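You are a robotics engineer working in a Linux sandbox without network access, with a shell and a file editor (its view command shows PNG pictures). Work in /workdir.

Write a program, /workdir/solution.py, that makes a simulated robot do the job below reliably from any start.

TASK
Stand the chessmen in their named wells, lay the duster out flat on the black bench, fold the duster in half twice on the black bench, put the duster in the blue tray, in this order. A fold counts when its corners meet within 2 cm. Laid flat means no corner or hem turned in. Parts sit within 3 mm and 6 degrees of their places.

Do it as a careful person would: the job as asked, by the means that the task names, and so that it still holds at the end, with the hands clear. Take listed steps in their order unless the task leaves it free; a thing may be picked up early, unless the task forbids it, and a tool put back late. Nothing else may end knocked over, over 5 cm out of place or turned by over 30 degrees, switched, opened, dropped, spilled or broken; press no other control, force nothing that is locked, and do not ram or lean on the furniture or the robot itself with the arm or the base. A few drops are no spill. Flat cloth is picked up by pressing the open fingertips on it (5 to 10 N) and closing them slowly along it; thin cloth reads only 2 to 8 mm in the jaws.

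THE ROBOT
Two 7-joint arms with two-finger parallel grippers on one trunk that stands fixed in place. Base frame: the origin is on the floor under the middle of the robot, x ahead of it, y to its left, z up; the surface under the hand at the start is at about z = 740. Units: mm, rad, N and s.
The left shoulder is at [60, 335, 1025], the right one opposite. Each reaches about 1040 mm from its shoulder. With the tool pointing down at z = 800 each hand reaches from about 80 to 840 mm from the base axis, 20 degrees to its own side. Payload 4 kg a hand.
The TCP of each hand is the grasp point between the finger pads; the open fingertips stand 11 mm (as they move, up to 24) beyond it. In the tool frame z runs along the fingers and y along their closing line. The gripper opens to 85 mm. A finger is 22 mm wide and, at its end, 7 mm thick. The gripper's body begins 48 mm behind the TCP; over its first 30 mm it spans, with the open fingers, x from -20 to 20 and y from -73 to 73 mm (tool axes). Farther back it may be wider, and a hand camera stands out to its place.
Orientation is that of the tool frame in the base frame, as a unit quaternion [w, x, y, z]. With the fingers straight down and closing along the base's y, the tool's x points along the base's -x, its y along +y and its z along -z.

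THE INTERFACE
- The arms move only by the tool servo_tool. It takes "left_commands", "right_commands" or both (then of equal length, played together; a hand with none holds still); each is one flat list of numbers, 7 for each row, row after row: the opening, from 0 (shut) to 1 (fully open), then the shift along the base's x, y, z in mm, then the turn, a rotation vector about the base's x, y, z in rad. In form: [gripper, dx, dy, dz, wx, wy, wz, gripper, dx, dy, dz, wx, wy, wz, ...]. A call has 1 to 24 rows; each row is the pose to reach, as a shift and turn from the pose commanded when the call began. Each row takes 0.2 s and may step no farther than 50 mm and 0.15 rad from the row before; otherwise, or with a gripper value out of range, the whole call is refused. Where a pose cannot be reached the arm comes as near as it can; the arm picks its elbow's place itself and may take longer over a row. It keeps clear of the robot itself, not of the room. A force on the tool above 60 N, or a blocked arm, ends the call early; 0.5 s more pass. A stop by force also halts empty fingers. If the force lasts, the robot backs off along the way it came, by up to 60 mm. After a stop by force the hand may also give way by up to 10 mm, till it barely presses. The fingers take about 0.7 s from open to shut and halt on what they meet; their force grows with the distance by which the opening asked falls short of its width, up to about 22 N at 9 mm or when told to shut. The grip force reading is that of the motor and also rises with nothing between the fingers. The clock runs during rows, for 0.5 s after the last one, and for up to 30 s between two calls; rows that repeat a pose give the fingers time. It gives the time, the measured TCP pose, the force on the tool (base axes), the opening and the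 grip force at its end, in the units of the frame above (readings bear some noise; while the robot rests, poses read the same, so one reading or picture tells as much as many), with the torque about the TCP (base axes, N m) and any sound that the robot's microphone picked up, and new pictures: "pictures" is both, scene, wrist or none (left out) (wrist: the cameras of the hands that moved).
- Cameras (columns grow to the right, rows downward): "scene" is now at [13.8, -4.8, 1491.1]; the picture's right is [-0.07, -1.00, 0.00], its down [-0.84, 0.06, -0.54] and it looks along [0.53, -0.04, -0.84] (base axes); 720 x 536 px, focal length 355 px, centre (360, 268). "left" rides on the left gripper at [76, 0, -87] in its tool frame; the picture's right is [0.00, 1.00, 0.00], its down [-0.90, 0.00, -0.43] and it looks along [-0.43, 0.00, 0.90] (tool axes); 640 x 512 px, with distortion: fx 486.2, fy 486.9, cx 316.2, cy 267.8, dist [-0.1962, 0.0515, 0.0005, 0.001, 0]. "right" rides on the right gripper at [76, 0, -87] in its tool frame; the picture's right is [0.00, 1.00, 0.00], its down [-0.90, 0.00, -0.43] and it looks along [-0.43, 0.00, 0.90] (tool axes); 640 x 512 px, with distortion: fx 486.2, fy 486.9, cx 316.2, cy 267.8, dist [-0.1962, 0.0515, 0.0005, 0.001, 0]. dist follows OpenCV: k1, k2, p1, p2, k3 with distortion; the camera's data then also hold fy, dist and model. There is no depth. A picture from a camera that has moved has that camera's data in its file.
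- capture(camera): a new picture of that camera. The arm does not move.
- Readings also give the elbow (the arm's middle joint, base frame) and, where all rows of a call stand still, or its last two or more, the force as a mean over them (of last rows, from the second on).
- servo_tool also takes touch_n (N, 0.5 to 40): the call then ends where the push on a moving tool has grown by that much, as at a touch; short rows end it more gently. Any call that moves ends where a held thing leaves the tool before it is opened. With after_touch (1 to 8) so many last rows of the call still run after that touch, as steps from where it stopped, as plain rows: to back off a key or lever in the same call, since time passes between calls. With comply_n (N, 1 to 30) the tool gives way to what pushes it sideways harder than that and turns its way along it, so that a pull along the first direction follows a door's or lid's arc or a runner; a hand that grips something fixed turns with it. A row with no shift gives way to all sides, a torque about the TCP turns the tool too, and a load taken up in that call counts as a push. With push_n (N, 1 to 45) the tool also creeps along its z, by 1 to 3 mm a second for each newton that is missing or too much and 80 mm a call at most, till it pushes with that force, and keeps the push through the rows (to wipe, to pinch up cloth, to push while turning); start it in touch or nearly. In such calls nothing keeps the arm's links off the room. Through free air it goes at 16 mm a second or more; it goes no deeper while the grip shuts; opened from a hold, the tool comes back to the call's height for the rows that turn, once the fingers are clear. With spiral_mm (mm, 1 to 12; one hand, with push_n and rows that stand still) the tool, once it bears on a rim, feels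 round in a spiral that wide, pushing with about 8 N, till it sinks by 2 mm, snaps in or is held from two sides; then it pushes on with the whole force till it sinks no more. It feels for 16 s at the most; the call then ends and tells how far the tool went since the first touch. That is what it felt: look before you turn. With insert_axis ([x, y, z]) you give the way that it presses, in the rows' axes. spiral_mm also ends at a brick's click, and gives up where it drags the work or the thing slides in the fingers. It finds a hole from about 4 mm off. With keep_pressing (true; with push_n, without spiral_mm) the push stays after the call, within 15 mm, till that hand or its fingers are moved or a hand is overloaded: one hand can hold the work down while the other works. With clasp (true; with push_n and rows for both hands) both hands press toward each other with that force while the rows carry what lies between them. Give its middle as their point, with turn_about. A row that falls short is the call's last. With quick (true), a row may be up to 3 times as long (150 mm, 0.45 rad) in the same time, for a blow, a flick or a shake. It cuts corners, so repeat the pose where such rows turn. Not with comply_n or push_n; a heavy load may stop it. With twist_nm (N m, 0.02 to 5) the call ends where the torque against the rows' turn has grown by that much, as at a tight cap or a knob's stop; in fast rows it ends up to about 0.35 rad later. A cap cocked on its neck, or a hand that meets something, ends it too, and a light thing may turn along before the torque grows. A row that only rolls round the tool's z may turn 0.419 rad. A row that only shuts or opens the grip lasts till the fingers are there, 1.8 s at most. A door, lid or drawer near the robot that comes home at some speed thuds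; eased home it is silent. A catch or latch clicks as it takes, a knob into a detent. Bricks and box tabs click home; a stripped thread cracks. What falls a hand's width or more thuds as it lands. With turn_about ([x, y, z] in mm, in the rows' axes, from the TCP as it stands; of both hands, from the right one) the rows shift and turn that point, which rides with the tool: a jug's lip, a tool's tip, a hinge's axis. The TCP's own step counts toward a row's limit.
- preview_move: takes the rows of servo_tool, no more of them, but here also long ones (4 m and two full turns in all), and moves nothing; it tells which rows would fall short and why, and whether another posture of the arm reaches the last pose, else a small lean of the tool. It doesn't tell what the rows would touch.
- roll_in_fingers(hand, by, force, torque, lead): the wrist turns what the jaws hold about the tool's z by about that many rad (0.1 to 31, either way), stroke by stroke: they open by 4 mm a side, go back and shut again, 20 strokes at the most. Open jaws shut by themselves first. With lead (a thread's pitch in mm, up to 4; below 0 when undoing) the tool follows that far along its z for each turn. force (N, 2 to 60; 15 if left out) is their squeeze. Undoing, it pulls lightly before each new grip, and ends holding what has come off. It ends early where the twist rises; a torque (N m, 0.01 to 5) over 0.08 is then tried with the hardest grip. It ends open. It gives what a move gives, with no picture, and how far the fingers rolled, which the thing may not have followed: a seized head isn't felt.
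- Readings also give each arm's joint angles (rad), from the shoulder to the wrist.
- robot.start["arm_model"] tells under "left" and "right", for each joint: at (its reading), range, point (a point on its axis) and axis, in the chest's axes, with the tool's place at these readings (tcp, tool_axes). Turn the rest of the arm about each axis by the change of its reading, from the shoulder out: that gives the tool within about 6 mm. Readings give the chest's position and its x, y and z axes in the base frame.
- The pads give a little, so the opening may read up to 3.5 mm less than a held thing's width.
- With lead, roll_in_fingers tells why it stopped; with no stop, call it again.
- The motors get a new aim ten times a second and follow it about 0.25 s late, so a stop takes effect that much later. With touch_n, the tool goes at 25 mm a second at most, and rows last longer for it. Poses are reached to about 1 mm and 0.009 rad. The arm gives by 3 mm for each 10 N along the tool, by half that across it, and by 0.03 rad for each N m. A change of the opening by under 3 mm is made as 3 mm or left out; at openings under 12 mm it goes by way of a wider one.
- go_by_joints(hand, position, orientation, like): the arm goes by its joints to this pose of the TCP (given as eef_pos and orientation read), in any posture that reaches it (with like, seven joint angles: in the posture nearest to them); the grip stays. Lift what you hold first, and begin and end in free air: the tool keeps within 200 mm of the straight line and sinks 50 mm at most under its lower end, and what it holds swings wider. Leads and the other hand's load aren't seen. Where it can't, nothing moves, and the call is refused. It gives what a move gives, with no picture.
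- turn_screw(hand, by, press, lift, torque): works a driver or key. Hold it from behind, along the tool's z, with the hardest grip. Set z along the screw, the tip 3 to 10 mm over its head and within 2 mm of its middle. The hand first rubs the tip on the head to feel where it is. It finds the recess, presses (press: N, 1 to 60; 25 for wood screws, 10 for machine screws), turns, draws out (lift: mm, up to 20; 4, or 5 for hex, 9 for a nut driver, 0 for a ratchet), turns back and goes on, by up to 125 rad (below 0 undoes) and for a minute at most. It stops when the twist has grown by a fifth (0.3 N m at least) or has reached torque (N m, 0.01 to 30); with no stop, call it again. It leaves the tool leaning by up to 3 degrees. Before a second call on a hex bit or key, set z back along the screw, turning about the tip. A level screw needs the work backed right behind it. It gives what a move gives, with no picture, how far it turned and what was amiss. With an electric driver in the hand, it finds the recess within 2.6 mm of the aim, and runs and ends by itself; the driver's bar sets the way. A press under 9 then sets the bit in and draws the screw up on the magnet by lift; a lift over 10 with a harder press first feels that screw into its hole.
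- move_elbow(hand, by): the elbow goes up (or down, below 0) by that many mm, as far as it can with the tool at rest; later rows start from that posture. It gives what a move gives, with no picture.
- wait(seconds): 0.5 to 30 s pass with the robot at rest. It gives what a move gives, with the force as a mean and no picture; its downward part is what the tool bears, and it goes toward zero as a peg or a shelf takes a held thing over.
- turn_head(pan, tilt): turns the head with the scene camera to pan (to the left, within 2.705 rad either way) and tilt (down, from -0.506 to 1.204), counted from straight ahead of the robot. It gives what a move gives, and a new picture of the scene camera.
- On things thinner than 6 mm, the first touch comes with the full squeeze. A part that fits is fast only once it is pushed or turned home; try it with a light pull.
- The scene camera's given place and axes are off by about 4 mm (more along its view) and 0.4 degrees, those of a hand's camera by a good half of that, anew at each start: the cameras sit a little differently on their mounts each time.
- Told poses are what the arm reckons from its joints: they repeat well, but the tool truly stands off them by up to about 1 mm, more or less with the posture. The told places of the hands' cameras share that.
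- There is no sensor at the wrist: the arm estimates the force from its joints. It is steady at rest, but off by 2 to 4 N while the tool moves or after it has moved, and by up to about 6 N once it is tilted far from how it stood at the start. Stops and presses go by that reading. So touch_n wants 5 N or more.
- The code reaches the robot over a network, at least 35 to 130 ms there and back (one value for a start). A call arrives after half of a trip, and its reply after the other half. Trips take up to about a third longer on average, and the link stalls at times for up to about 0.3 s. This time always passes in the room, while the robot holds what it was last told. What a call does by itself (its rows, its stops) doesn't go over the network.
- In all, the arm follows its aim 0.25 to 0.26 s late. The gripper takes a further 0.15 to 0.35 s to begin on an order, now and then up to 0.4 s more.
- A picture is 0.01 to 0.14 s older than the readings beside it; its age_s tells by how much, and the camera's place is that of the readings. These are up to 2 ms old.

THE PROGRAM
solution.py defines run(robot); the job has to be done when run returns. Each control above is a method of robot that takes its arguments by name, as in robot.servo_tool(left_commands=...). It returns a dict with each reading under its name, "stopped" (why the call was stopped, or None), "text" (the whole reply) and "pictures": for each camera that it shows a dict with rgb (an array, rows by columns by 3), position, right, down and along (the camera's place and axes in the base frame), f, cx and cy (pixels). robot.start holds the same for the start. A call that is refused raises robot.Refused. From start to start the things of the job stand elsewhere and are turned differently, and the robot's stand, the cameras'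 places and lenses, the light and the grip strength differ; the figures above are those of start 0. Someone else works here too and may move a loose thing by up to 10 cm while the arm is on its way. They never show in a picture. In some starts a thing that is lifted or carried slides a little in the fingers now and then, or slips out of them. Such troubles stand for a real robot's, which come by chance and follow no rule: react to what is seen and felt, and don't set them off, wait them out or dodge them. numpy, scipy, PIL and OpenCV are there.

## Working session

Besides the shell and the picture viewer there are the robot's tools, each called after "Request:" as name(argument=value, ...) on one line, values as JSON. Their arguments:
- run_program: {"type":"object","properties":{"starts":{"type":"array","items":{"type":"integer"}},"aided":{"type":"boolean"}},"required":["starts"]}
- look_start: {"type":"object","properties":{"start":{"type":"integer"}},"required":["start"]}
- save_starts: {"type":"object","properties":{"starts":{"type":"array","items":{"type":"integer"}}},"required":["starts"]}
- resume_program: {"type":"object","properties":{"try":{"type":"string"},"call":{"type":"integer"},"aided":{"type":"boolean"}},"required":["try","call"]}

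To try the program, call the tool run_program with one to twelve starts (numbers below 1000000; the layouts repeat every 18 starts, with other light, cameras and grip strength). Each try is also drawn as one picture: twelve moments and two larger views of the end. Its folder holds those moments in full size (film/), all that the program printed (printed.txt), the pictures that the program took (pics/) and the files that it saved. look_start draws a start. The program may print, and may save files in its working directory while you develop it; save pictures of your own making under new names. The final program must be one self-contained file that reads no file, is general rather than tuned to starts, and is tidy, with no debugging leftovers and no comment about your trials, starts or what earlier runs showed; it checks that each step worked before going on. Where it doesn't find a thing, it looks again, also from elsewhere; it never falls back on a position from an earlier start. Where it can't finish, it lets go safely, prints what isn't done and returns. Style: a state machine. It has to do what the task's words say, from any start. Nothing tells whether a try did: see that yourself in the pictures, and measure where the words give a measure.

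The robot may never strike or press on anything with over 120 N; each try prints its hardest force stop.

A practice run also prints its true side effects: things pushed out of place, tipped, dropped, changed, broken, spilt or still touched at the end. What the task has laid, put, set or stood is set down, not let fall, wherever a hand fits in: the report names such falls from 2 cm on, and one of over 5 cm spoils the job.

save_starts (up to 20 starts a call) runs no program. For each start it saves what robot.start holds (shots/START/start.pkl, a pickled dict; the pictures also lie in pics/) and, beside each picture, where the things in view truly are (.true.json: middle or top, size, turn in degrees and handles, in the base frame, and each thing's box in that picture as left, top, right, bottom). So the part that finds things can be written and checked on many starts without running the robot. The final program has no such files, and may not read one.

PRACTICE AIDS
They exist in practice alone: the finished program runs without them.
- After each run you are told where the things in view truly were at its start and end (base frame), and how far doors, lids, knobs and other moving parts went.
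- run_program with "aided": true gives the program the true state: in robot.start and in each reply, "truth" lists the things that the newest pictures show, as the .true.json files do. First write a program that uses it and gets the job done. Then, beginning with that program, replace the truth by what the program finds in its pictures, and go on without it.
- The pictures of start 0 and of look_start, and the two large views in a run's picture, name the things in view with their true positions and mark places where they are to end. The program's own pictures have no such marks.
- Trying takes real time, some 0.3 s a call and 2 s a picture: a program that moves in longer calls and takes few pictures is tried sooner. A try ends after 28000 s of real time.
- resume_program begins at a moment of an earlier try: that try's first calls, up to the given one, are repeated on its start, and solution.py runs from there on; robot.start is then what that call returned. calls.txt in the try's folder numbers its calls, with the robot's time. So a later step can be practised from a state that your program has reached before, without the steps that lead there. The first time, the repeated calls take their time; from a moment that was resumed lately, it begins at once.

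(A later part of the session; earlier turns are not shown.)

Request:
run_program(starts=[48,36,26,60,58,37,21,31,64,61,52,38], aided=true)

```text
start 48: the program ran to its end; ended at 2520 s after 1268 calls; force stops 0; side effects: none; picture: runs/062_start48/film.png
truly, at the start (base frame, mm): cream show stand middle [579.0, 94.0, 752.0], turned -93.0 degrees; red bishop middle [474.0, 187.0, 771.0], turned 140.0 degrees; red queen middle [228.0, 49.0, 779.0], turned -117.0 degrees; red king middle [453.0, 397.0, 786.0], turned 126.0 degrees; red bishop middle [343.0, 261.0, 771.0], turned 80.0 degrees; red rook middle [373.0, 327.0, 766.0], turned -65.0 degrees; red knight middle [344.0, 209.0, 769.0], turned -31.0 degrees; red knight middle [529.0, 311.0, 769.0], turned 59.0 degrees; red rook middle [307.0, 127.0, 766.0], turned -114.0 degrees; duster middle [454.0, -61.0, 758.0], its own corners [[496.0, -96.0, 745.0], [467.0, -171.0, 741.0], [392.0, -89.0, 741.0], [484.0, 34.0, 756.0]], 25% lying open; black bench top [610.0, -70.0, 740.0], turned -90.0 degrees; tray top [440.0, -430.0, 744.0], turned -90.0 degrees; leaflet middle [810.0, 145.0, 873.0], turned -106.0 degrees; blue tray middle [440.0, -430.0, 751.0], turned -90.0 degrees
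truly, at the end (base frame, mm): cream show stand middle [579.0, 94.0, 752.0], turned -93.0 degrees; red bishop middle [619.0, 166.0, 787.0], turned 136.0 degrees; red queen middle [616.0, 117.0, 795.0], turned -117.0 degrees; red king middle [613.0, 67.0, 802.0], turned 94.0 degrees; red bishop middle [610.0, 16.0, 787.0], turned 76.0 degrees; red rook middle [555.0, 21.0, 782.0], turned -91.0 degrees; red knight middle [560.0, 119.0, 785.0], turned -94.0 degrees; red knight middle [558.0, 69.0, 785.0], turned -93.0 degrees; red rook middle [563.0, 170.0, 782.0], turned -93.0 degrees; duster middle [426.0, -163.0, 743.0], its own corners [[579.0, -21.0, 741.0], [568.0, -283.0, 741.0], [285.0, -304.0, 745.0], [289.0, -22.0, 753.0]], 93% lying open; black bench top [610.0, -70.0, 740.0], turned -90.0 degrees; tray top [440.0, -430.0, 744.0], turned -90.0 degrees; blue tray middle [440.0, -430.0, 751.0], turned -90.0 degrees
seated 8 False duster False gap 408.09 t 2519.5 rt 5512.37

start 36: the program ran to its end; ended at 2485 s after 1306 calls; force stops 2, the hardest at 60 N; side effects: none; picture: runs/062_start36/film.png
truly, at the start (base frame, mm): cream show stand middle [578.0, 133.0, 752.0], turned -101.0 degrees; red bishop middle [254.0, 95.0, 771.0], turned 151.0 degrees; red queen middle [478.0, 412.0, 779.0], turned -168.0 degrees; red king middle [399.0, 151.0, 786.0], turned -99.0 degrees; red bishop middle [278.0, 225.0, 771.0], turned 125.0 degrees; red rook middle [261.0, 289.0, 766.0], turned 33.0 degrees; red knight middle [399.0, 244.0, 769.0], turned 15.0 degrees; red knight middle [331.0, 353.0, 769.0], turned 3.0 degrees; red rook middle [292.0, 162.0, 766.0], turned -24.0 degrees; duster middle [494.0, -67.0, 764.0],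 its own corners [[536.0, -87.0, 740.0], [518.0, -163.0, 741.0], [410.0, -84.0, 743.0], [529.0, 5.0, 741.0]], 20% lying open; black bench top [610.0, -70.0, 740.0], turned -90.0 degrees; tray top [440.0, -430.0, 744.0], turned -90.0 degrees; leaflet middle [821.0, 143.0, 873.0], turned -97.0 degrees; blue tray middle [440.0, -430.0, 751.0], turned -90.0 degrees
truly, at the end (base frame, mm): cream show stand middle [578.0, 133.0, 752.0], turned -101.0 degrees; red bishop middle [629.0, 199.0, 787.0], turned 155.0 degrees; red queen middle [619.0, 151.0, 795.0], turned -164.0 degrees; red king middle [609.0, 102.0, 802.0], turned -104.0 degrees; red bishop middle [599.0, 52.0, 787.0], turned 128.0 degrees; red rook middle [544.0, 63.0, 782.0], turned -11.0 degrees; red knight middle [554.0, 112.0, 785.0], turned -101.0 degrees; red knight middle [564.0, 161.0, 785.0], turned -101.0 degrees; red rook middle [574.0, 210.0, 782.0], turned -13.0 degrees; duster middle [423.0, -106.0, 743.0], its own corners [[356.0, -175.0, 750.0], [352.0, -173.0, 743.0], [357.0, -179.0, 743.0], [358.0, -173.0, 741.0]], 28% lying open; black bench top [610.0, -70.0, 740.0], turned -90.0 degrees; tray top [440.0, -430.0, 744.0], turned -90.0 degrees; blue tray middle [440.0, -430.0, 751.0], turned -90.0 degrees
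seated 8 False duster False gap 9.43 t 2485.0 rt 5910.59

start 26: the program ran to its end; ended at 1025 s after 602 calls; force stops 0; side effects: none; picture: runs/062_start26/film.png
truly, at the start (base frame, mm): cream show stand middle [599.0, 198.0, 752.0], turned -81.0 degrees; red bishop middle [391.0, 152.0, 771.0], turned -45.0 degrees; red queen middle [434.0, 259.0, 779.0], turned 155.0 degrees; red king middle [576.0, 386.0, 786.0], turned -28.0 degrees; red bishop middle [486.0, 199.0, 771.0], turned 180.0 degrees; red rook middle [346.0, 59.0, 766.0], turned -90.0 degrees; red knight middle [425.0, 537.0, 769.0], turned -39.0 degrees; red knight middle [359.0, 333.0, 769.0], turned 166.0 degrees; red rook middle [402.0, 410.0, 766.0], turned 26.0 degrees; duster middle [653.0, 35.0, 763.0], its own corners [[681.0, 6.0, 744.0], [651.0, -48.0, 741.0], [597.0, 9.0, 741.0], [681.0, 145.0, 760.0]], 18% lying open; tray top [540.0, -380.0, 744.0], turned -90.0 degrees; blue tray middle [540.0, -380.0, 751.0], turned -90.0 degrees; leaflet middle [909.0, 180.0, 873.0], turned -98.0 degrees
truly, at the end (base frame, mm): cream show stand middle [599.0, 198.0, 752.0], turned -81.0 degrees; red bishop middle [646.0, 130.0, 787.0], turned -52.0 degrees; red queen middle [631.0, 228.0, 795.0], turned 149.0 degrees; red king middle [638.0, 178.0, 802.0], turned -79.0 degrees; red bishop middle [623.0, 278.0, 787.0], turned 174.0 degrees; red rook middle [591.0, 120.0, 782.0], turned -82.0 degrees; red knight middle [575.0, 219.0, 785.0], turned -81.0 degrees; red knight middle [583.0, 169.0, 785.0], turned -81.0 degrees; red rook middle [567.0, 269.0, 782.0], turned 9.0 degrees; duster middle [538.0, -372.0, 747.0], its own corners [[476.0, -294.0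, 747.0], [473.0, -301.0, 745.0], [479.0, -294.0, 745.0], [470.0, -306.0, 746.0]], 26% lying open; black bench top [710.0, -20.0, 740.0], turned -90.0 degrees; tray top [535.0, -380.0, 744.0], turned -90.0 degrees; blue tray middle [535.0, -380.0, 751.0], turned -90.0 degrees
seated 8 True duster True gap 15.03 t 1025.1 rt 2122.03

start 60: the program ran to its end; ended at 2454 s after 1292 calls; force stops 1, the hardest at 60 N; side effects: none; picture: runs/062_start60/film.png
truly, at the start (base frame, mm): cream show stand middle [560.0, 172.0, 752.0], turned 115.0 degrees; red bishop middle [257.0, 188.0, 771.0], turned 44.0 degrees; red queen middle [363.0, 167.0, 779.0], turned 93.0 degrees; red king middle [336.0, 313.0, 786.0], turned 35.0 degrees; red bishop middle [569.0, 348.0, 771.0], turned 135.0 degrees; red rook middle [309.0, 187.0, 766.0], turned -81.0 degrees; red knight middle [268.0, 401.0, 769.0], turned -132.0 degrees; red knight middle [338.0, 413.0, 769.0], turned 145.0 degrees; red rook middle [329.0, 238.0, 766.0], turned 69.0 degrees; duster middle [456.0, -26.0, 761.0], its own corners [[508.0, -32.0, 745.0], [493.0, -114.0, 747.0], [409.0, -62.0, 741.0], [438.0, 87.0, 741.0]], 22% lying open; black bench top [610.0, -70.0, 740.0], turned -90.0 degrees; tray top [440.0, -430.0, 744.0], turned -90.0 degrees; blue tray middle [440.0, -430.0, 751.0], turned -90.0 degrees
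truly, at the end (base frame, mm): cream show stand middle [560.0, 172.0, 752.0], turned 115.0 degrees; red bishop middle [496.0, 226.0, 787.0], turned 96.0 degrees; red queen middle [538.0, 134.0, 795.0], turned 87.0 degrees; red king middle [516.0, 180.0, 802.0], turned 117.0 degrees; red bishop middle [558.0, 88.0, 787.0], turned 130.0 degrees; red rook middle [547.0, 248.0, 782.0], turned -66.0 degrees; red knight middle [567.0, 204.0, 785.0], turned 115.0 degrees; red knight middle [588.0, 159.0, 785.0], turned 115.0 degrees; red rook middle [609.0, 112.0, 782.0], turned 114.0 degrees; duster middle [489.0, -127.0, 742.0], its own corners [[627.0, -286.0, 743.0], [615.0, 1.0, 753.0], [366.0, 30.0, 748.0], [334.0, -259.0, 741.0]], 94% lying open; black bench top [610.0, -70.0, 740.0], turned -90.0 degrees; tray top [440.0, -430.0, 744.0], turned -90.0 degrees; blue tray middle [440.0, -430.0, 751.0], turned -90.0 degrees
seated 8 False duster False gap 409.88 t 2454.4 rt 5804.31

start 58: the program ran to its end; ended at 2405 s after 1284 calls; force stops 0; side effects: none; picture: runs/062_start58/film.png
truly, at the start (base frame, mm): cream show stand middle [535.0, 201.0, 752.0], turned -177.0 degrees; red bishop middle [250.0, 284.0, 771.0], turned 117.0 degrees; red queen middle [307.0, 286.0, 779.0], turned 48.0 degrees; red bishop middle [506.0, 364.0, 771.0], turned -146.0 degrees; red rook middle [487.0, 435.0, 766.0], turned -99.0 degrees; red knight middle [277.0, 188.0, 769.0], turned 129.0 degrees; red knight middle [354.0, 371.0, 769.0], turned 151.0 degrees; red rook middle [406.0, 438.0, 766.0], turned -169.0 degrees; duster middle [468.0, 36.0, 764.0], its own corners [[527.0, 18.0, 741.0], [520.0, -66.0, 741.0], [404.0, 53.0, 775.0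], [442.0, 133.0, 773.0]], 20% lying open; black bench top [610.0, 30.0, 740.0], turned -90.0 degrees; tray top [440.0, -330.0, 744.0], turned -90.0 degrees; leaflet middle [833.0, 266.0, 873.0], turned -104.0 degrees; blue tray middle [440.0, -330.0, 751.0], turned -90.0 degrees
truly, at the end (base frame, mm): cream show stand middle [535.0, 201.0, 752.0], turned -177.0 degrees; red bishop middle [463.0, 162.0, 787.0], turned 120.0 degrees; red queen middle [562.0, 167.0, 795.0], turned 51.0 degrees; red king middle [511.0, 165.0, 802.0], turned -178.0 degrees; red bishop middle [612.0, 169.0, 787.0], turned -143.0 degrees; red rook middle [459.0, 218.0, 782.0], turned -86.0 degrees; red knight middle [508.0, 220.0, 785.0], turned -178.0 degrees; red knight middle [558.0, 223.0, 785.0], turned -177.0 degrees; red rook middle [609.0, 224.0, 782.0], turned -176.0 degrees; duster middle [511.0, -58.0, 760.0], its own corners [[504.0, -64.0, 740.0], [630.0, -52.0, 741.0], [470.0, 9.0, 741.0], [378.0, -56.0, 750.0]], 28% lying open; black bench top [610.0, 30.0, 740.0], turned -90.0 degrees; tray top [440.0, -330.0, 744.0], turned -90.0 degrees; blue tray middle [440.0, -330.0, 751.0], turned -90.0 degrees
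seated 8 False duster False gap 252.19 t 2405.0 rt 5844.49

start 37: the program ran to its end; ended at 892 s after 528 calls; force stops 0; side effects: none; picture: runs/062_start37/film.png
truly, at the start (base frame, mm): cream show stand middle [482.0, 428.0, 752.0], turned 83.0 degrees; red bishop middle [292.0, 301.0, 771.0], turned -70.0 degrees; red queen middle [327.0, 248.0, 779.0], turned 150.0 degrees; red king middle [288.0, 354.0, 786.0], turned 15.0 degrees; red bishop middle [328.0, 465.0, 771.0], turned -138.0 degrees; red rook middle [274.0, 466.0, 766.0], turned -160.0 degrees; red knight middle [235.0, 94.0, 769.0], turned -56.0 degrees; red knight middle [518.0, 254.0, 769.0], turned 76.0 degrees; red rook middle [632.0, 320.0, 766.0], turned 74.0 degrees; duster middle [472.0, 161.0, 765.0], its own corners [[542.0, 131.0, 753.0], [495.0, 74.0, 741.0], [407.0, 148.0, 741.0], [489.0, 262.0, 747.0]], 23% lying open; black bench top [610.0, 80.0, 740.0], turned -90.0 degrees; tray top [440.0, -280.0, 744.0], turned -90.0 degrees; leaflet middle [797.0, 399.0, 873.0], turned -81.0 degrees; blue tray middle [440.0, -280.0, 751.0], turned -90.0 degrees
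truly, at the end (base frame, mm): cream show stand middle [482.0, 428.0, 752.0], turned 83.0 degrees; red bishop middle [457.0, 507.0, 787.0], turned -77.0 degrees; red queen middle [443.0, 407.0, 795.0], turned 143.0 degrees; red king middle [450.0, 457.0, 802.0], turned 83.0 degrees; red bishop middle [437.0, 359.0, 787.0], turned -115.0 degrees; red rook middle [492.0, 350.0, 782.0], turned 172.0 degrees; red knight middle [499.0, 401.0, 785.0], turned 83.0 degrees; red knight middle [506.0, 451.0, 785.0], turned 83.0 degrees; red rook middle [511.0, 500.0, 782.0], turned 84.0 degrees; duster middle [437.0, -277.0, 747.0], its own corners [[370.0, -204.0, 747.0], [371.0, -210.0, 745.0], [368.0, -207.0, 750.0], [369.0, -210.0, 749.0]], 26% lying open; black bench top [610.0, 80.0, 740.0], turned -90.0 degrees; tray top [440.0, -280.0, 744.0], turned -90.0 degrees; blue tray middle [440.0, -280.0, 751.0], turned -90.0 degrees
seated 8 True duster True gap 6.56 t 891.5 rt 1743.52

start 21: the program ran to its end; ended at 2422 s after 1270 calls; force stops 0; side effects: none; picture: runs/062_start21/film.png
truly, at the start (base frame, mm): cream show stand middle [526.0, 182.0, 752.0], turned 116.0 degrees; red bishop middle [283.0, 411.0, 771.0], turned -146.0 degrees; red queen middle [254.0, 169.0, 779.0], turned 90.0 degrees; red king middle [259.0, 304.0, 786.0], turned -106.0 degrees; red bishop middle [434.0, 387.0, 771.0], turned 100.0 degrees; red rook middle [515.0, 352.0, 766.0], turned -65.0 degrees; red knight middle [367.0, 273.0, 769.0], turned 167.0 degrees; red knight middle [385.0, 162.0, 769.0], turned 168.0 degrees; red rook middle [312.0, 143.0, 766.0], turned -15.0 degrees; duster middle [504.0, 5.0, 761.0], its own corners [[557.0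, -25.0, 746.0], [511.0, -87.0, 741.0], [451.0, -9.0, 741.0], [544.0, 90.0, 766.0]], 20% lying open; black bench top [610.0, -20.0, 740.0], turned -90.0 degrees; tray top [440.0, -380.0, 744.0], turned -90.0 degrees; leaflet middle [800.0, 242.0, 873.0], turned -97.0 degrees; blue tray middle [440.0, -380.0, 751.0], turned -90.0 degrees
truly, at the end (base frame, mm): cream show stand middle [526.0, 182.0, 752.0], turned 116.0 degrees; red bishop middle [462.0, 234.0, 787.0], turned -150.0 degrees; red queen middle [505.0, 145.0, 795.0], turned 86.0 degrees; red king middle [483.0, 189.0, 802.0], turned -62.0 degrees; red bishop middle [526.0, 99.0, 787.0], turned 96.0 degrees; red rook middle [511.0, 259.0, 782.0], turned -64.0 degrees; red knight middle [555.0, 170.0, 785.0], turned 116.0 degrees; red knight middle [533.0, 215.0, 785.0], turned 116.0 degrees; red rook middle [577.0, 123.0, 782.0], turned 26.0 degrees; duster middle [436.0, -378.0, 748.0], its own corners [[365.0, -312.0, 745.0], [362.0, -316.0, 746.0], [370.0, -302.0, 748.0], [369.0, -314.0, 745.0]], 27% lying open; black bench top [610.0, -20.0, 740.0], turned -90.0 degrees; tray top [432.0, -382.0, 744.0], turned -89.0 degrees; blue tray middle [432.0, -382.0, 751.0], turned -89.0 degrees
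seated 8 False duster False gap 16.25 t 2421.5 rt 5430.87

start 31: the program ran to its end; ended at 820 s after 483 calls; force stops 0; side effects: none; picture: runs/062_start31/film.png
truly, at the start (base frame, mm): cream show stand middle [572.0, 228.0, 752.0], turned 57.0 degrees; red bishop middle [320.0, 226.0, 771.0], turned -64.0 degrees; red queen middle [406.0, 294.0, 779.0], turned 115.0 degrees; red king middle [475.0, 495.0, 786.0], turned -113.0 degrees; red bishop middle [355.0, 356.0, 771.0], turned -10.0 degrees; red rook middle [350.0, 404.0, 766.0], turned 174.0 degrees; red knight middle [328.0, 545.0, 769.0], turned -161.0 degrees; red knight middle [347.0, 292.0, 769.0], turned 105.0 degrees; red rook middle [386.0, 226.0, 766.0], turned 137.0 degrees; duster middle [521.0, 106.0, 767.0], its own corners [[562.0, 75.0, 741.0], [521.0, 3.0, 741.0], [476.0, 95.0, 741.0], [539.0, 209.0, 765.0]], 21% lying open; black bench top [660.0, 30.0, 740.0], turned -90.0 degrees; tray top [490.0, -330.0, 744.0], turned -90.0 degrees
truly, at the end (base frame, mm): cream show stand middle [572.0, 228.0, 752.0], turned 57.0 degrees; red bishop middle [583.0, 311.0, 787.0], turned -66.0 degrees; red queen middle [529.0, 226.0, 795.0], turned 112.0 degrees; red king middle [555.0, 268.0, 802.0], turned -121.0 degrees; red bishop middle [501.0, 185.0, 787.0], turned -12.0 degrees; red rook middle [630.0, 279.0, 782.0], turned 152.0 degrees; red knight middle [603.0, 239.0, 785.0], turned 57.0 degrees; red knight middle [576.0, 197.0, 785.0], turned 57.0 degrees; red rook middle [548.0, 154.0, 782.0], turned 147.0 degrees; duster middle [486.0, -335.0, 747.0], its own corners [[421.0, -411.0, 747.0], [420.0, -404.0, 746.0], [420.0, -408.0, 746.0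], [424.0, -403.0, 745.0]], 27% lying open; black bench top [660.0, 30.0, 740.0], turned -90.0 degrees; tray top [490.0, -330.0, 744.0], turned -90.0 degrees; blue tray middle [490.0, -330.0, 751.0], turned -90.0 degrees
seated 8 True duster True gap 8.77 t 820.4 rt 1623.56

start 64: the program ran to its end; ended at 902 s after 544 calls; force stops 0; side effects: none; picture: runs/062_start64/film.png
truly, at the start (base frame, mm): cream show stand middle [645.0, 318.0, 752.0], turned 180.0 degrees; red bishop middle [412.0, 392.0, 771.0], turned 2.0 degrees; red queen middle [506.0, 383.0, 779.0], turned 70.0 degrees; red king middle [460.0, 197.0, 786.0], turned 65.0 degrees; red bishop middle [368.0, 519.0, 771.0], turned 100.0 degrees; red rook middle [705.0, 491.0, 766.0], turned 147.0 degrees; red knight middle [600.0, 443.0, 769.0], turned -2.0 degrees; red knight middle [356.0, 406.0, 769.0], turned 142.0 degrees; red rook middle [438.0, 316.0, 766.0], turned -98.0 degrees; duster middle [616.0, 141.0, 761.0], its own corners [[672.0, 88.0, 743.0], [597.0, 54.0, 741.0], [575.0, 158.0, 761.0], [673.0, 214.0, 741.0]], 20% lying open; black bench top [710.0, 30.0, 740.0], turned -90.0 degrees; tray top [540.0, -330.0, 744.0], turned -90.0 degrees
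truly, at the end (base frame, mm): cream show stand middle [645.0, 318.0, 752.0], turned 180.0 degrees; red bishop middle [719.0, 282.0, 787.0], turned 1.0 degrees; red queen middle [669.0, 282.0, 795.0], turned 70.0 degrees; red king middle [620.0, 283.0, 802.0], turned 2.0 degrees; red bishop middle [569.0, 282.0, 787.0], turned 100.0 degrees; red rook middle [570.0, 339.0, 782.0], turned 179.0 degrees; red knight middle [618.0, 338.0, 785.0], turned 180.0 degrees; red knight middle [669.0, 339.0, 785.0], turned 180.0 degrees; red rook middle [720.0, 339.0, 782.0], turned -91.0 degrees; duster middle [536.0, -334.0, 747.0], its own corners [[468.0, -408.0, 745.0], [471.0, -398.0, 745.0], [470.0, -403.0, 747.0], [469.0, -406.0, 746.0]], 26% lying open; black bench top [710.0, 30.0, 740.0], turned -90.0 degrees; tray top [540.0, -330.0, 744.0], turned -90.0 degrees; blue tray middle [540.0, -330.0, 751.0], turned -90.0 degrees
seated 8 True duster True gap 10.44 t 901.7 rt 1744.33

start 61: the program ran to its end; ended at 930 s after 560 calls; force stops 0; side effects: none; picture: runs/062_start61/film.png
truly, at the start (base frame, mm): cream show stand middle [552.0, 364.0, 752.0], turned -156.0 degrees; red bishop middle [311.0, 402.0, 771.0], turned 77.0 degrees; red queen middle [526.0, 179.0, 779.0], turned 151.0 degrees; red king middle [375.0, 319.0, 786.0], turned 57.0 degrees; red bishop middle [324.0, 131.0, 771.0], turned 97.0 degrees; red rook middle [376.0, 421.0, 766.0], turned 127.0 degrees; red knight middle [421.0, 92.0, 769.0], turned 98.0 degrees; red knight middle [590.0, 197.0, 769.0], turned 94.0 degrees; red rook middle [385.0, 155.0, 766.0], turned 93.0 degrees; duster middle [537.0, -66.0, 763.0], its own corners [[577.0, -82.0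, 747.0], [545.0, -154.0, 741.0], [491.0, -85.0, 741.0], [558.0, 34.0, 741.0]], 19% lying open; black bench top [660.0, -70.0, 740.0], turned -90.0 degrees; tray top [490.0, -430.0, 744.0], turned -90.0 degrees; leaflet middle [839.0, 207.0, 873.0], turned -76.0 degrees; blue tray middle [490.0, -430.0, 751.0], turned -90.0 degrees
truly, at the end (base frame, mm): cream show stand middle [552.0, 364.0, 752.0], turned -156.0 degrees; red bishop middle [636.0, 362.0, 787.0], turned 70.0 degrees; red queen middle [590.0, 342.0, 795.0], turned 145.0 degrees; red king middle [545.0, 321.0, 802.0], turned 24.0 degrees; red bishop middle [499.0, 300.0, 787.0], turned 91.0 degrees; red rook middle [476.0, 351.0, 782.0], turned 114.0 degrees; red knight middle [566.0, 393.0, 785.0], turned -156.0 degrees; red knight middle [521.0, 372.0, 785.0], turned -156.0 degrees; red rook middle [612.0, 414.0, 782.0], turned 115.0 degrees; duster middle [489.0, -437.0, 748.0], its own corners [[422.0, -513.0, 746.0], [423.0, -503.0, 745.0], [421.0, -512.0, 753.0], [418.0, -503.0, 751.0]], 25% lying open; black bench top [660.0, -70.0, 740.0], turned -90.0 degrees; tray top [490.0, -430.0, 744.0], turned -90.0 degrees; blue tray middle [490.0, -430.0, 751.0], turned -90.0 degrees
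seated 8 True duster True gap 12.21 t 929.8 rt 1979.21

start 52: the program ran to its end; ended at 876 s after 514 calls; force stops 0; side effects: none; picture: runs/062_start52/film.png
truly, at the start (base frame, mm): cream show stand middle [608.0, 242.0, 752.0], turned 124.0 degrees; red bishop middle [357.0, 328.0, 771.0], turned -140.0 degrees; red queen middle [377.0, 242.0, 779.0], turned -114.0 degrees; red king middle [299.0, -64.0, 786.0], turned -150.0 degrees; red bishop middle [367.0, 188.0, 771.0], turned -12.0 degrees; red rook middle [368.0, 80.0, 766.0], turned 11.0 degrees; red knight middle [309.0, 247.0, 769.0], turned 61.0 degrees; red knight middle [308.0, 95.0, 769.0], turned 0.0 degrees; red rook middle [432.0, 104.0, 766.0], turned -16.0 degrees; duster middle [566.0, -40.0, 763.0], its own corners [[620.0, -45.0, 756.0], [543.0, -130.0, 741.0], [520.0, 4.0, 792.0], [596.0, 53.0, 741.0]], 19% lying open; black bench top [660.0, -120.0, 740.0], turned -90.0 degrees; tray top [490.0, -480.0, 744.0], turned -90.0 degrees
truly, at the end (base frame, mm): cream show stand middle [608.0, 242.0, 752.0], turned 124.0 degrees; red bishop middle [620.0, 160.0, 787.0], turned -136.0 degrees; red queen middle [592.0, 201.0, 795.0], turned -110.0 degrees; red king middle [564.0, 243.0, 802.0], turned -59.0 degrees; red bishop middle [536.0, 284.0, 787.0], turned -9.0 degrees; red rook middle [667.0, 191.0, 782.0], turned 33.0 degrees; red knight middle [638.0, 233.0, 785.0], turned 124.0 degrees; red knight middle [610.0, 275.0, 785.0], turned 124.0 degrees; red rook middle [583.0, 315.0, 782.0], turned -57.0 degrees; duster middle [486.0, -485.0, 747.0], its own corners [[423.0, -558.0, 745.0], [419.0, -554.0, 747.0], [419.0, -555.0, 746.0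], [419.0, -550.0, 745.0]], 26% lying open; black bench top [660.0, -120.0, 740.0], turned -90.0 degrees; tray top [490.0, -480.0, 744.0], turned -90.0 degrees; blue tray middle [490.0, -480.0, 751.0], turned -90.0 degrees
seated 8 True duster True gap 8.94 t 876.0 rt 1783.07

start 38: the program ran to its end; ended at 1015 s after 605 calls; force stops 0; side effects: none; picture: runs/062_start38/film.png
truly, at the start (base frame, mm): cream show stand middle [536.0, 348.0, 752.0], turned -153.0 degrees; red bishop middle [384.0, 375.0, 771.0], turned -88.0 degrees; red queen middle [285.0, 439.0, 779.0], turned -148.0 degrees; red king middle [308.0, 561.0, 786.0], turned -20.0 degrees; red bishop middle [270.0, 332.0, 771.0], turned 26.0 degrees; red rook middle [381.0, 543.0, 766.0], turned 86.0 degrees; red knight middle [494.0, 529.0, 769.0], turned -169.0 degrees; red knight middle [326.0, 343.0, 769.0], turned 58.0 degrees; red rook middle [386.0, 286.0, 766.0], turned -3.0 degrees; duster middle [566.0, 137.0, 760.0], its own corners [[603.0, 106.0, 741.0], [564.0, 43.0, 741.0], [525.0, 126.0, 773.0], [602.0, 208.0, 741.0]], 22% lying open; tray top [440.0, -280.0, 744.0], turned -90.0 degrees; blue tray middle [440.0, -280.0, 751.0], turned -90.0 degrees; leaflet middle [841.0, 344.0, 873.0], turned -87.0 degrees
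truly, at the end (base frame, mm): cream show stand middle [536.0, 348.0, 752.0], turned -153.0 degrees; red bishop middle [620.0, 351.0, 787.0], turned -91.0 degrees; red queen middle [574.0, 328.0, 795.0], turned -151.0 degrees; red king middle [531.0, 304.0, 802.0], turned 25.0 degrees; red bishop middle [487.0, 281.0, 787.0], turned 23.0 degrees; red rook middle [594.0, 400.0, 782.0], turned 115.0 degrees; red knight middle [549.0, 377.0, 785.0], turned -153.0 degrees; red knight middle [505.0, 354.0, 785.0], turned -152.0 degrees; red rook middle [461.0, 332.0, 782.0], turned 29.0 degrees; duster middle [438.0, -278.0, 748.0], its own corners [[370.0, -205.0, 751.0], [374.0, -215.0, 745.0], [371.0, -208.0, 752.0], [369.0, -209.0, 751.0]], 26% lying open; black bench top [610.0, 80.0, 740.0], turned -90.0 degrees; tray top [440.0, -280.0, 744.0], turned -90.0 degrees; blue tray middle [440.0, -280.0, 751.0], turned -90.0 degrees
seated 8 True duster True gap 12.33 t 1014.9 rt 2285.18
```

```bash
cd /workdir && wc -l src/*.py
```

```text
    78 src/a_head.py
   207 src/b_arm.py
    63 src/c_view.py
   102 src/d_colour.py
   234 src/e_chess.py
   198 src/f_stand.py
   123 src/g_hand.py
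   233 src/h_duster.py
   172 src/j_workplace.py
   448 src/k_chessjob.py
   874 src/m_clothjob.py
   109 src/z_job.py
  2841 total
```

```bash
cd /workdir && python3 dev/brief.py 062 3000
```

```text
start21 18 23 find@337 23 c- 31 cc- 45 44 cc- 62 cc- 68 67 CH+ 92 CC- 99 CC- 103u0.8 F1(5)u0.7 F2(12)u0.8 SQ(23)u1.0 SQ(11)u0.8 TRAY(14)u1.1 TRAY(15)u1.3 TRAY(12)u1.1 mv 30 cc- 42 41 cc+ 64 cc- 78 CC+ 90 CC- 102 CC- 103 CC- 99 HC- 100u1.8 CC- 103u1.1 CC- 101u1.5 CC- 93 HC- 98 CC- 92 CH- 100u2.0 CC- 100u1.8 CC- 103u0.8 F1(9)u0.6 F2(15)u0.7 TRAY(20)u1.2 TRAY(16)u1.5
start26 17 29 !take:rook is not where it was 215! find@354 29 cc+ 33 31 cc- 60 cc- 91 CC+ 91 CC- 102u0.8 F1(8)u0.6 F2(13)u1.1 SQ(12)u0.7 TRAY(17)u1.1 TRAY(17)u1.1 TRAY(15)u0.9
start31 20 28 find@328 28 c- 43 cc- 67 HC+ 98 CC+ 101u0.9 F1(5)u0.4 F2(11)u0.4 SQ(9)u0.4 TRAY(9)u0.4
start36 19 18 find@331 18 c- 27 c- 34 cc- 37 36 c- 25 c+ 36 c- 32 cc- 30 30 cc- 29 28 cc- 40 36 HH+ 60 60 HC- 85 cc+ 79 CC- 100 CC- 97 CC- 100u1.9 CC- 93 CC- !spread:; the commanded pose is now the measured one 737! find@1371 29 HC- 25 23 cc- 35 35 c- 41 cc- 41 40 HC+ 57 57 hh+ 53 c- 40 cc+ 53 53 HC- 95 cc+ 89 CC- 100u1.9 CH- 100 CC- 98 CC- 99 CC- 101u0.9 F1(16)u0.7 F2(17)u0.9 SQ
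start37 21 !carry:; the commanded pose is now the measured one 142! find@326 21 cc- 37 34 cc+ 46 46 cc- 92 CC- 101u1.1 CC- 103u0.7 F1(6)u0.7 F2(11)u0.6 TRAY(7)u0.5
start38 20 find@281 20 c+ 27 cc+ 39 38 cc- 44 42 CC+ 79 CC- 96 CC+ 101u1.1 CC- 102u0.7 F1(11)u0.6 F2(20)u0.7 SQ(15)u1.1 SQ(13)u0.8 TRAY(12)u0.8
start48 24 !carry:l; the commanded pose is now the measured one 58! find@340 24 cc- 30 28 cc+ 39 38 cc- 66 HC+ 76 cc- 79 hh+ 58 HC- 95 CH+ 100u1.9 CC- 96 HC- 97 CC- 103u0.9 F1(8)u0.5 F2(54)u1.1 SQ !square_up:fingers did not get all the layers 652! find@1204 26u0.8 SQ(202) h- 36 cc- 59 58 cc+ 77 CH- 94 CC+ 99 CC- 94 HC- 88 CC- 100 CH+ 74 CC- 103u0.9 F1(6)u0.5 F2(12)u1.1 SQ(47) c- 36 CC- 42 40 CH+ 70 cc- 85 cc- 81 HC- 87 CC-
start52 17 find@267 17 c+ 28 cc- 51 49 cc- 66 65 CC+ 98 CC- 102u1.0 F1(7)u0.5 F2(14)u0.9 SQ(6)u0.5 TRAY(9)u0.6
start58 18 22 find@323 21 c- 45 cc- 47 47 CC+ 88 CC- 101u1.3 CC- 103u0.8 F1(12)u0.8 F2(21)u1.2 SQ !square_up:fingers did not get all the layers 465! find@810 26u1.5 SQ !square_up:fingers did not get all the layers 492! find@861 25u1.1 SQ(45)u1.8 c- 31 cc+ 36 35 c- 30 cc- 34 33 cc+ 35 34 cc- 80 CC+ 99 CC+ 100 CC+ 103u0.5 F1(5)u0.4 F2(58) c- 29 cc+ 28 28 cc- 51 cc+ 38 cc- 40 cc+ 69 HC- 90 CC- 97 CC- 102u0.8 F1(6)u0.5 F2(9)u0.6 TRAY(68) mv 27
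start60 20 find@278 20 cc- 30 29 cc+ 74 CC- !spread:; the commanded pose is now the measured one 312! find@477 20 c+ 30 cc- 53 53 cc+ 74 cc- 77 CH+ 97 98 CC- 102u1.0 F1(23)u1.4 CH+ 45 45 c+ 33 cc+ 37 36 cc- 58 CC+ 83 cc+ 83 HC- 95 CC- 99 CC- 99 CC- 96 hh- 71 HH+ 79 CH+ 79 79 HC- 100 CC- 99 CC+ 85 CC- 89 CC- 92 CC+ 97 hh+ 66 66 cc- 85 HC- 96 CC+ 96 HC- 98 CC-
start61 18 find@263 18 c+ 29 cc- 45 45 cc+ 53 53 cc- 44 cc+ 90 CC- 102u0.8 F1(8)u0.8 F2(19)u0.7 SQ(21)u1.1 SQ(15)u0.7 TRAY(12)u0.8
start64 19 find@286 18 c- 30 cc- 37 36 HC- 53 52 CC+ 94 CC- 101u1.1 CC- 104u0.8 F1(5)u0.5 F2(20)u0.7 SQ(13)u0.7 TRAY(10)u0.4
```

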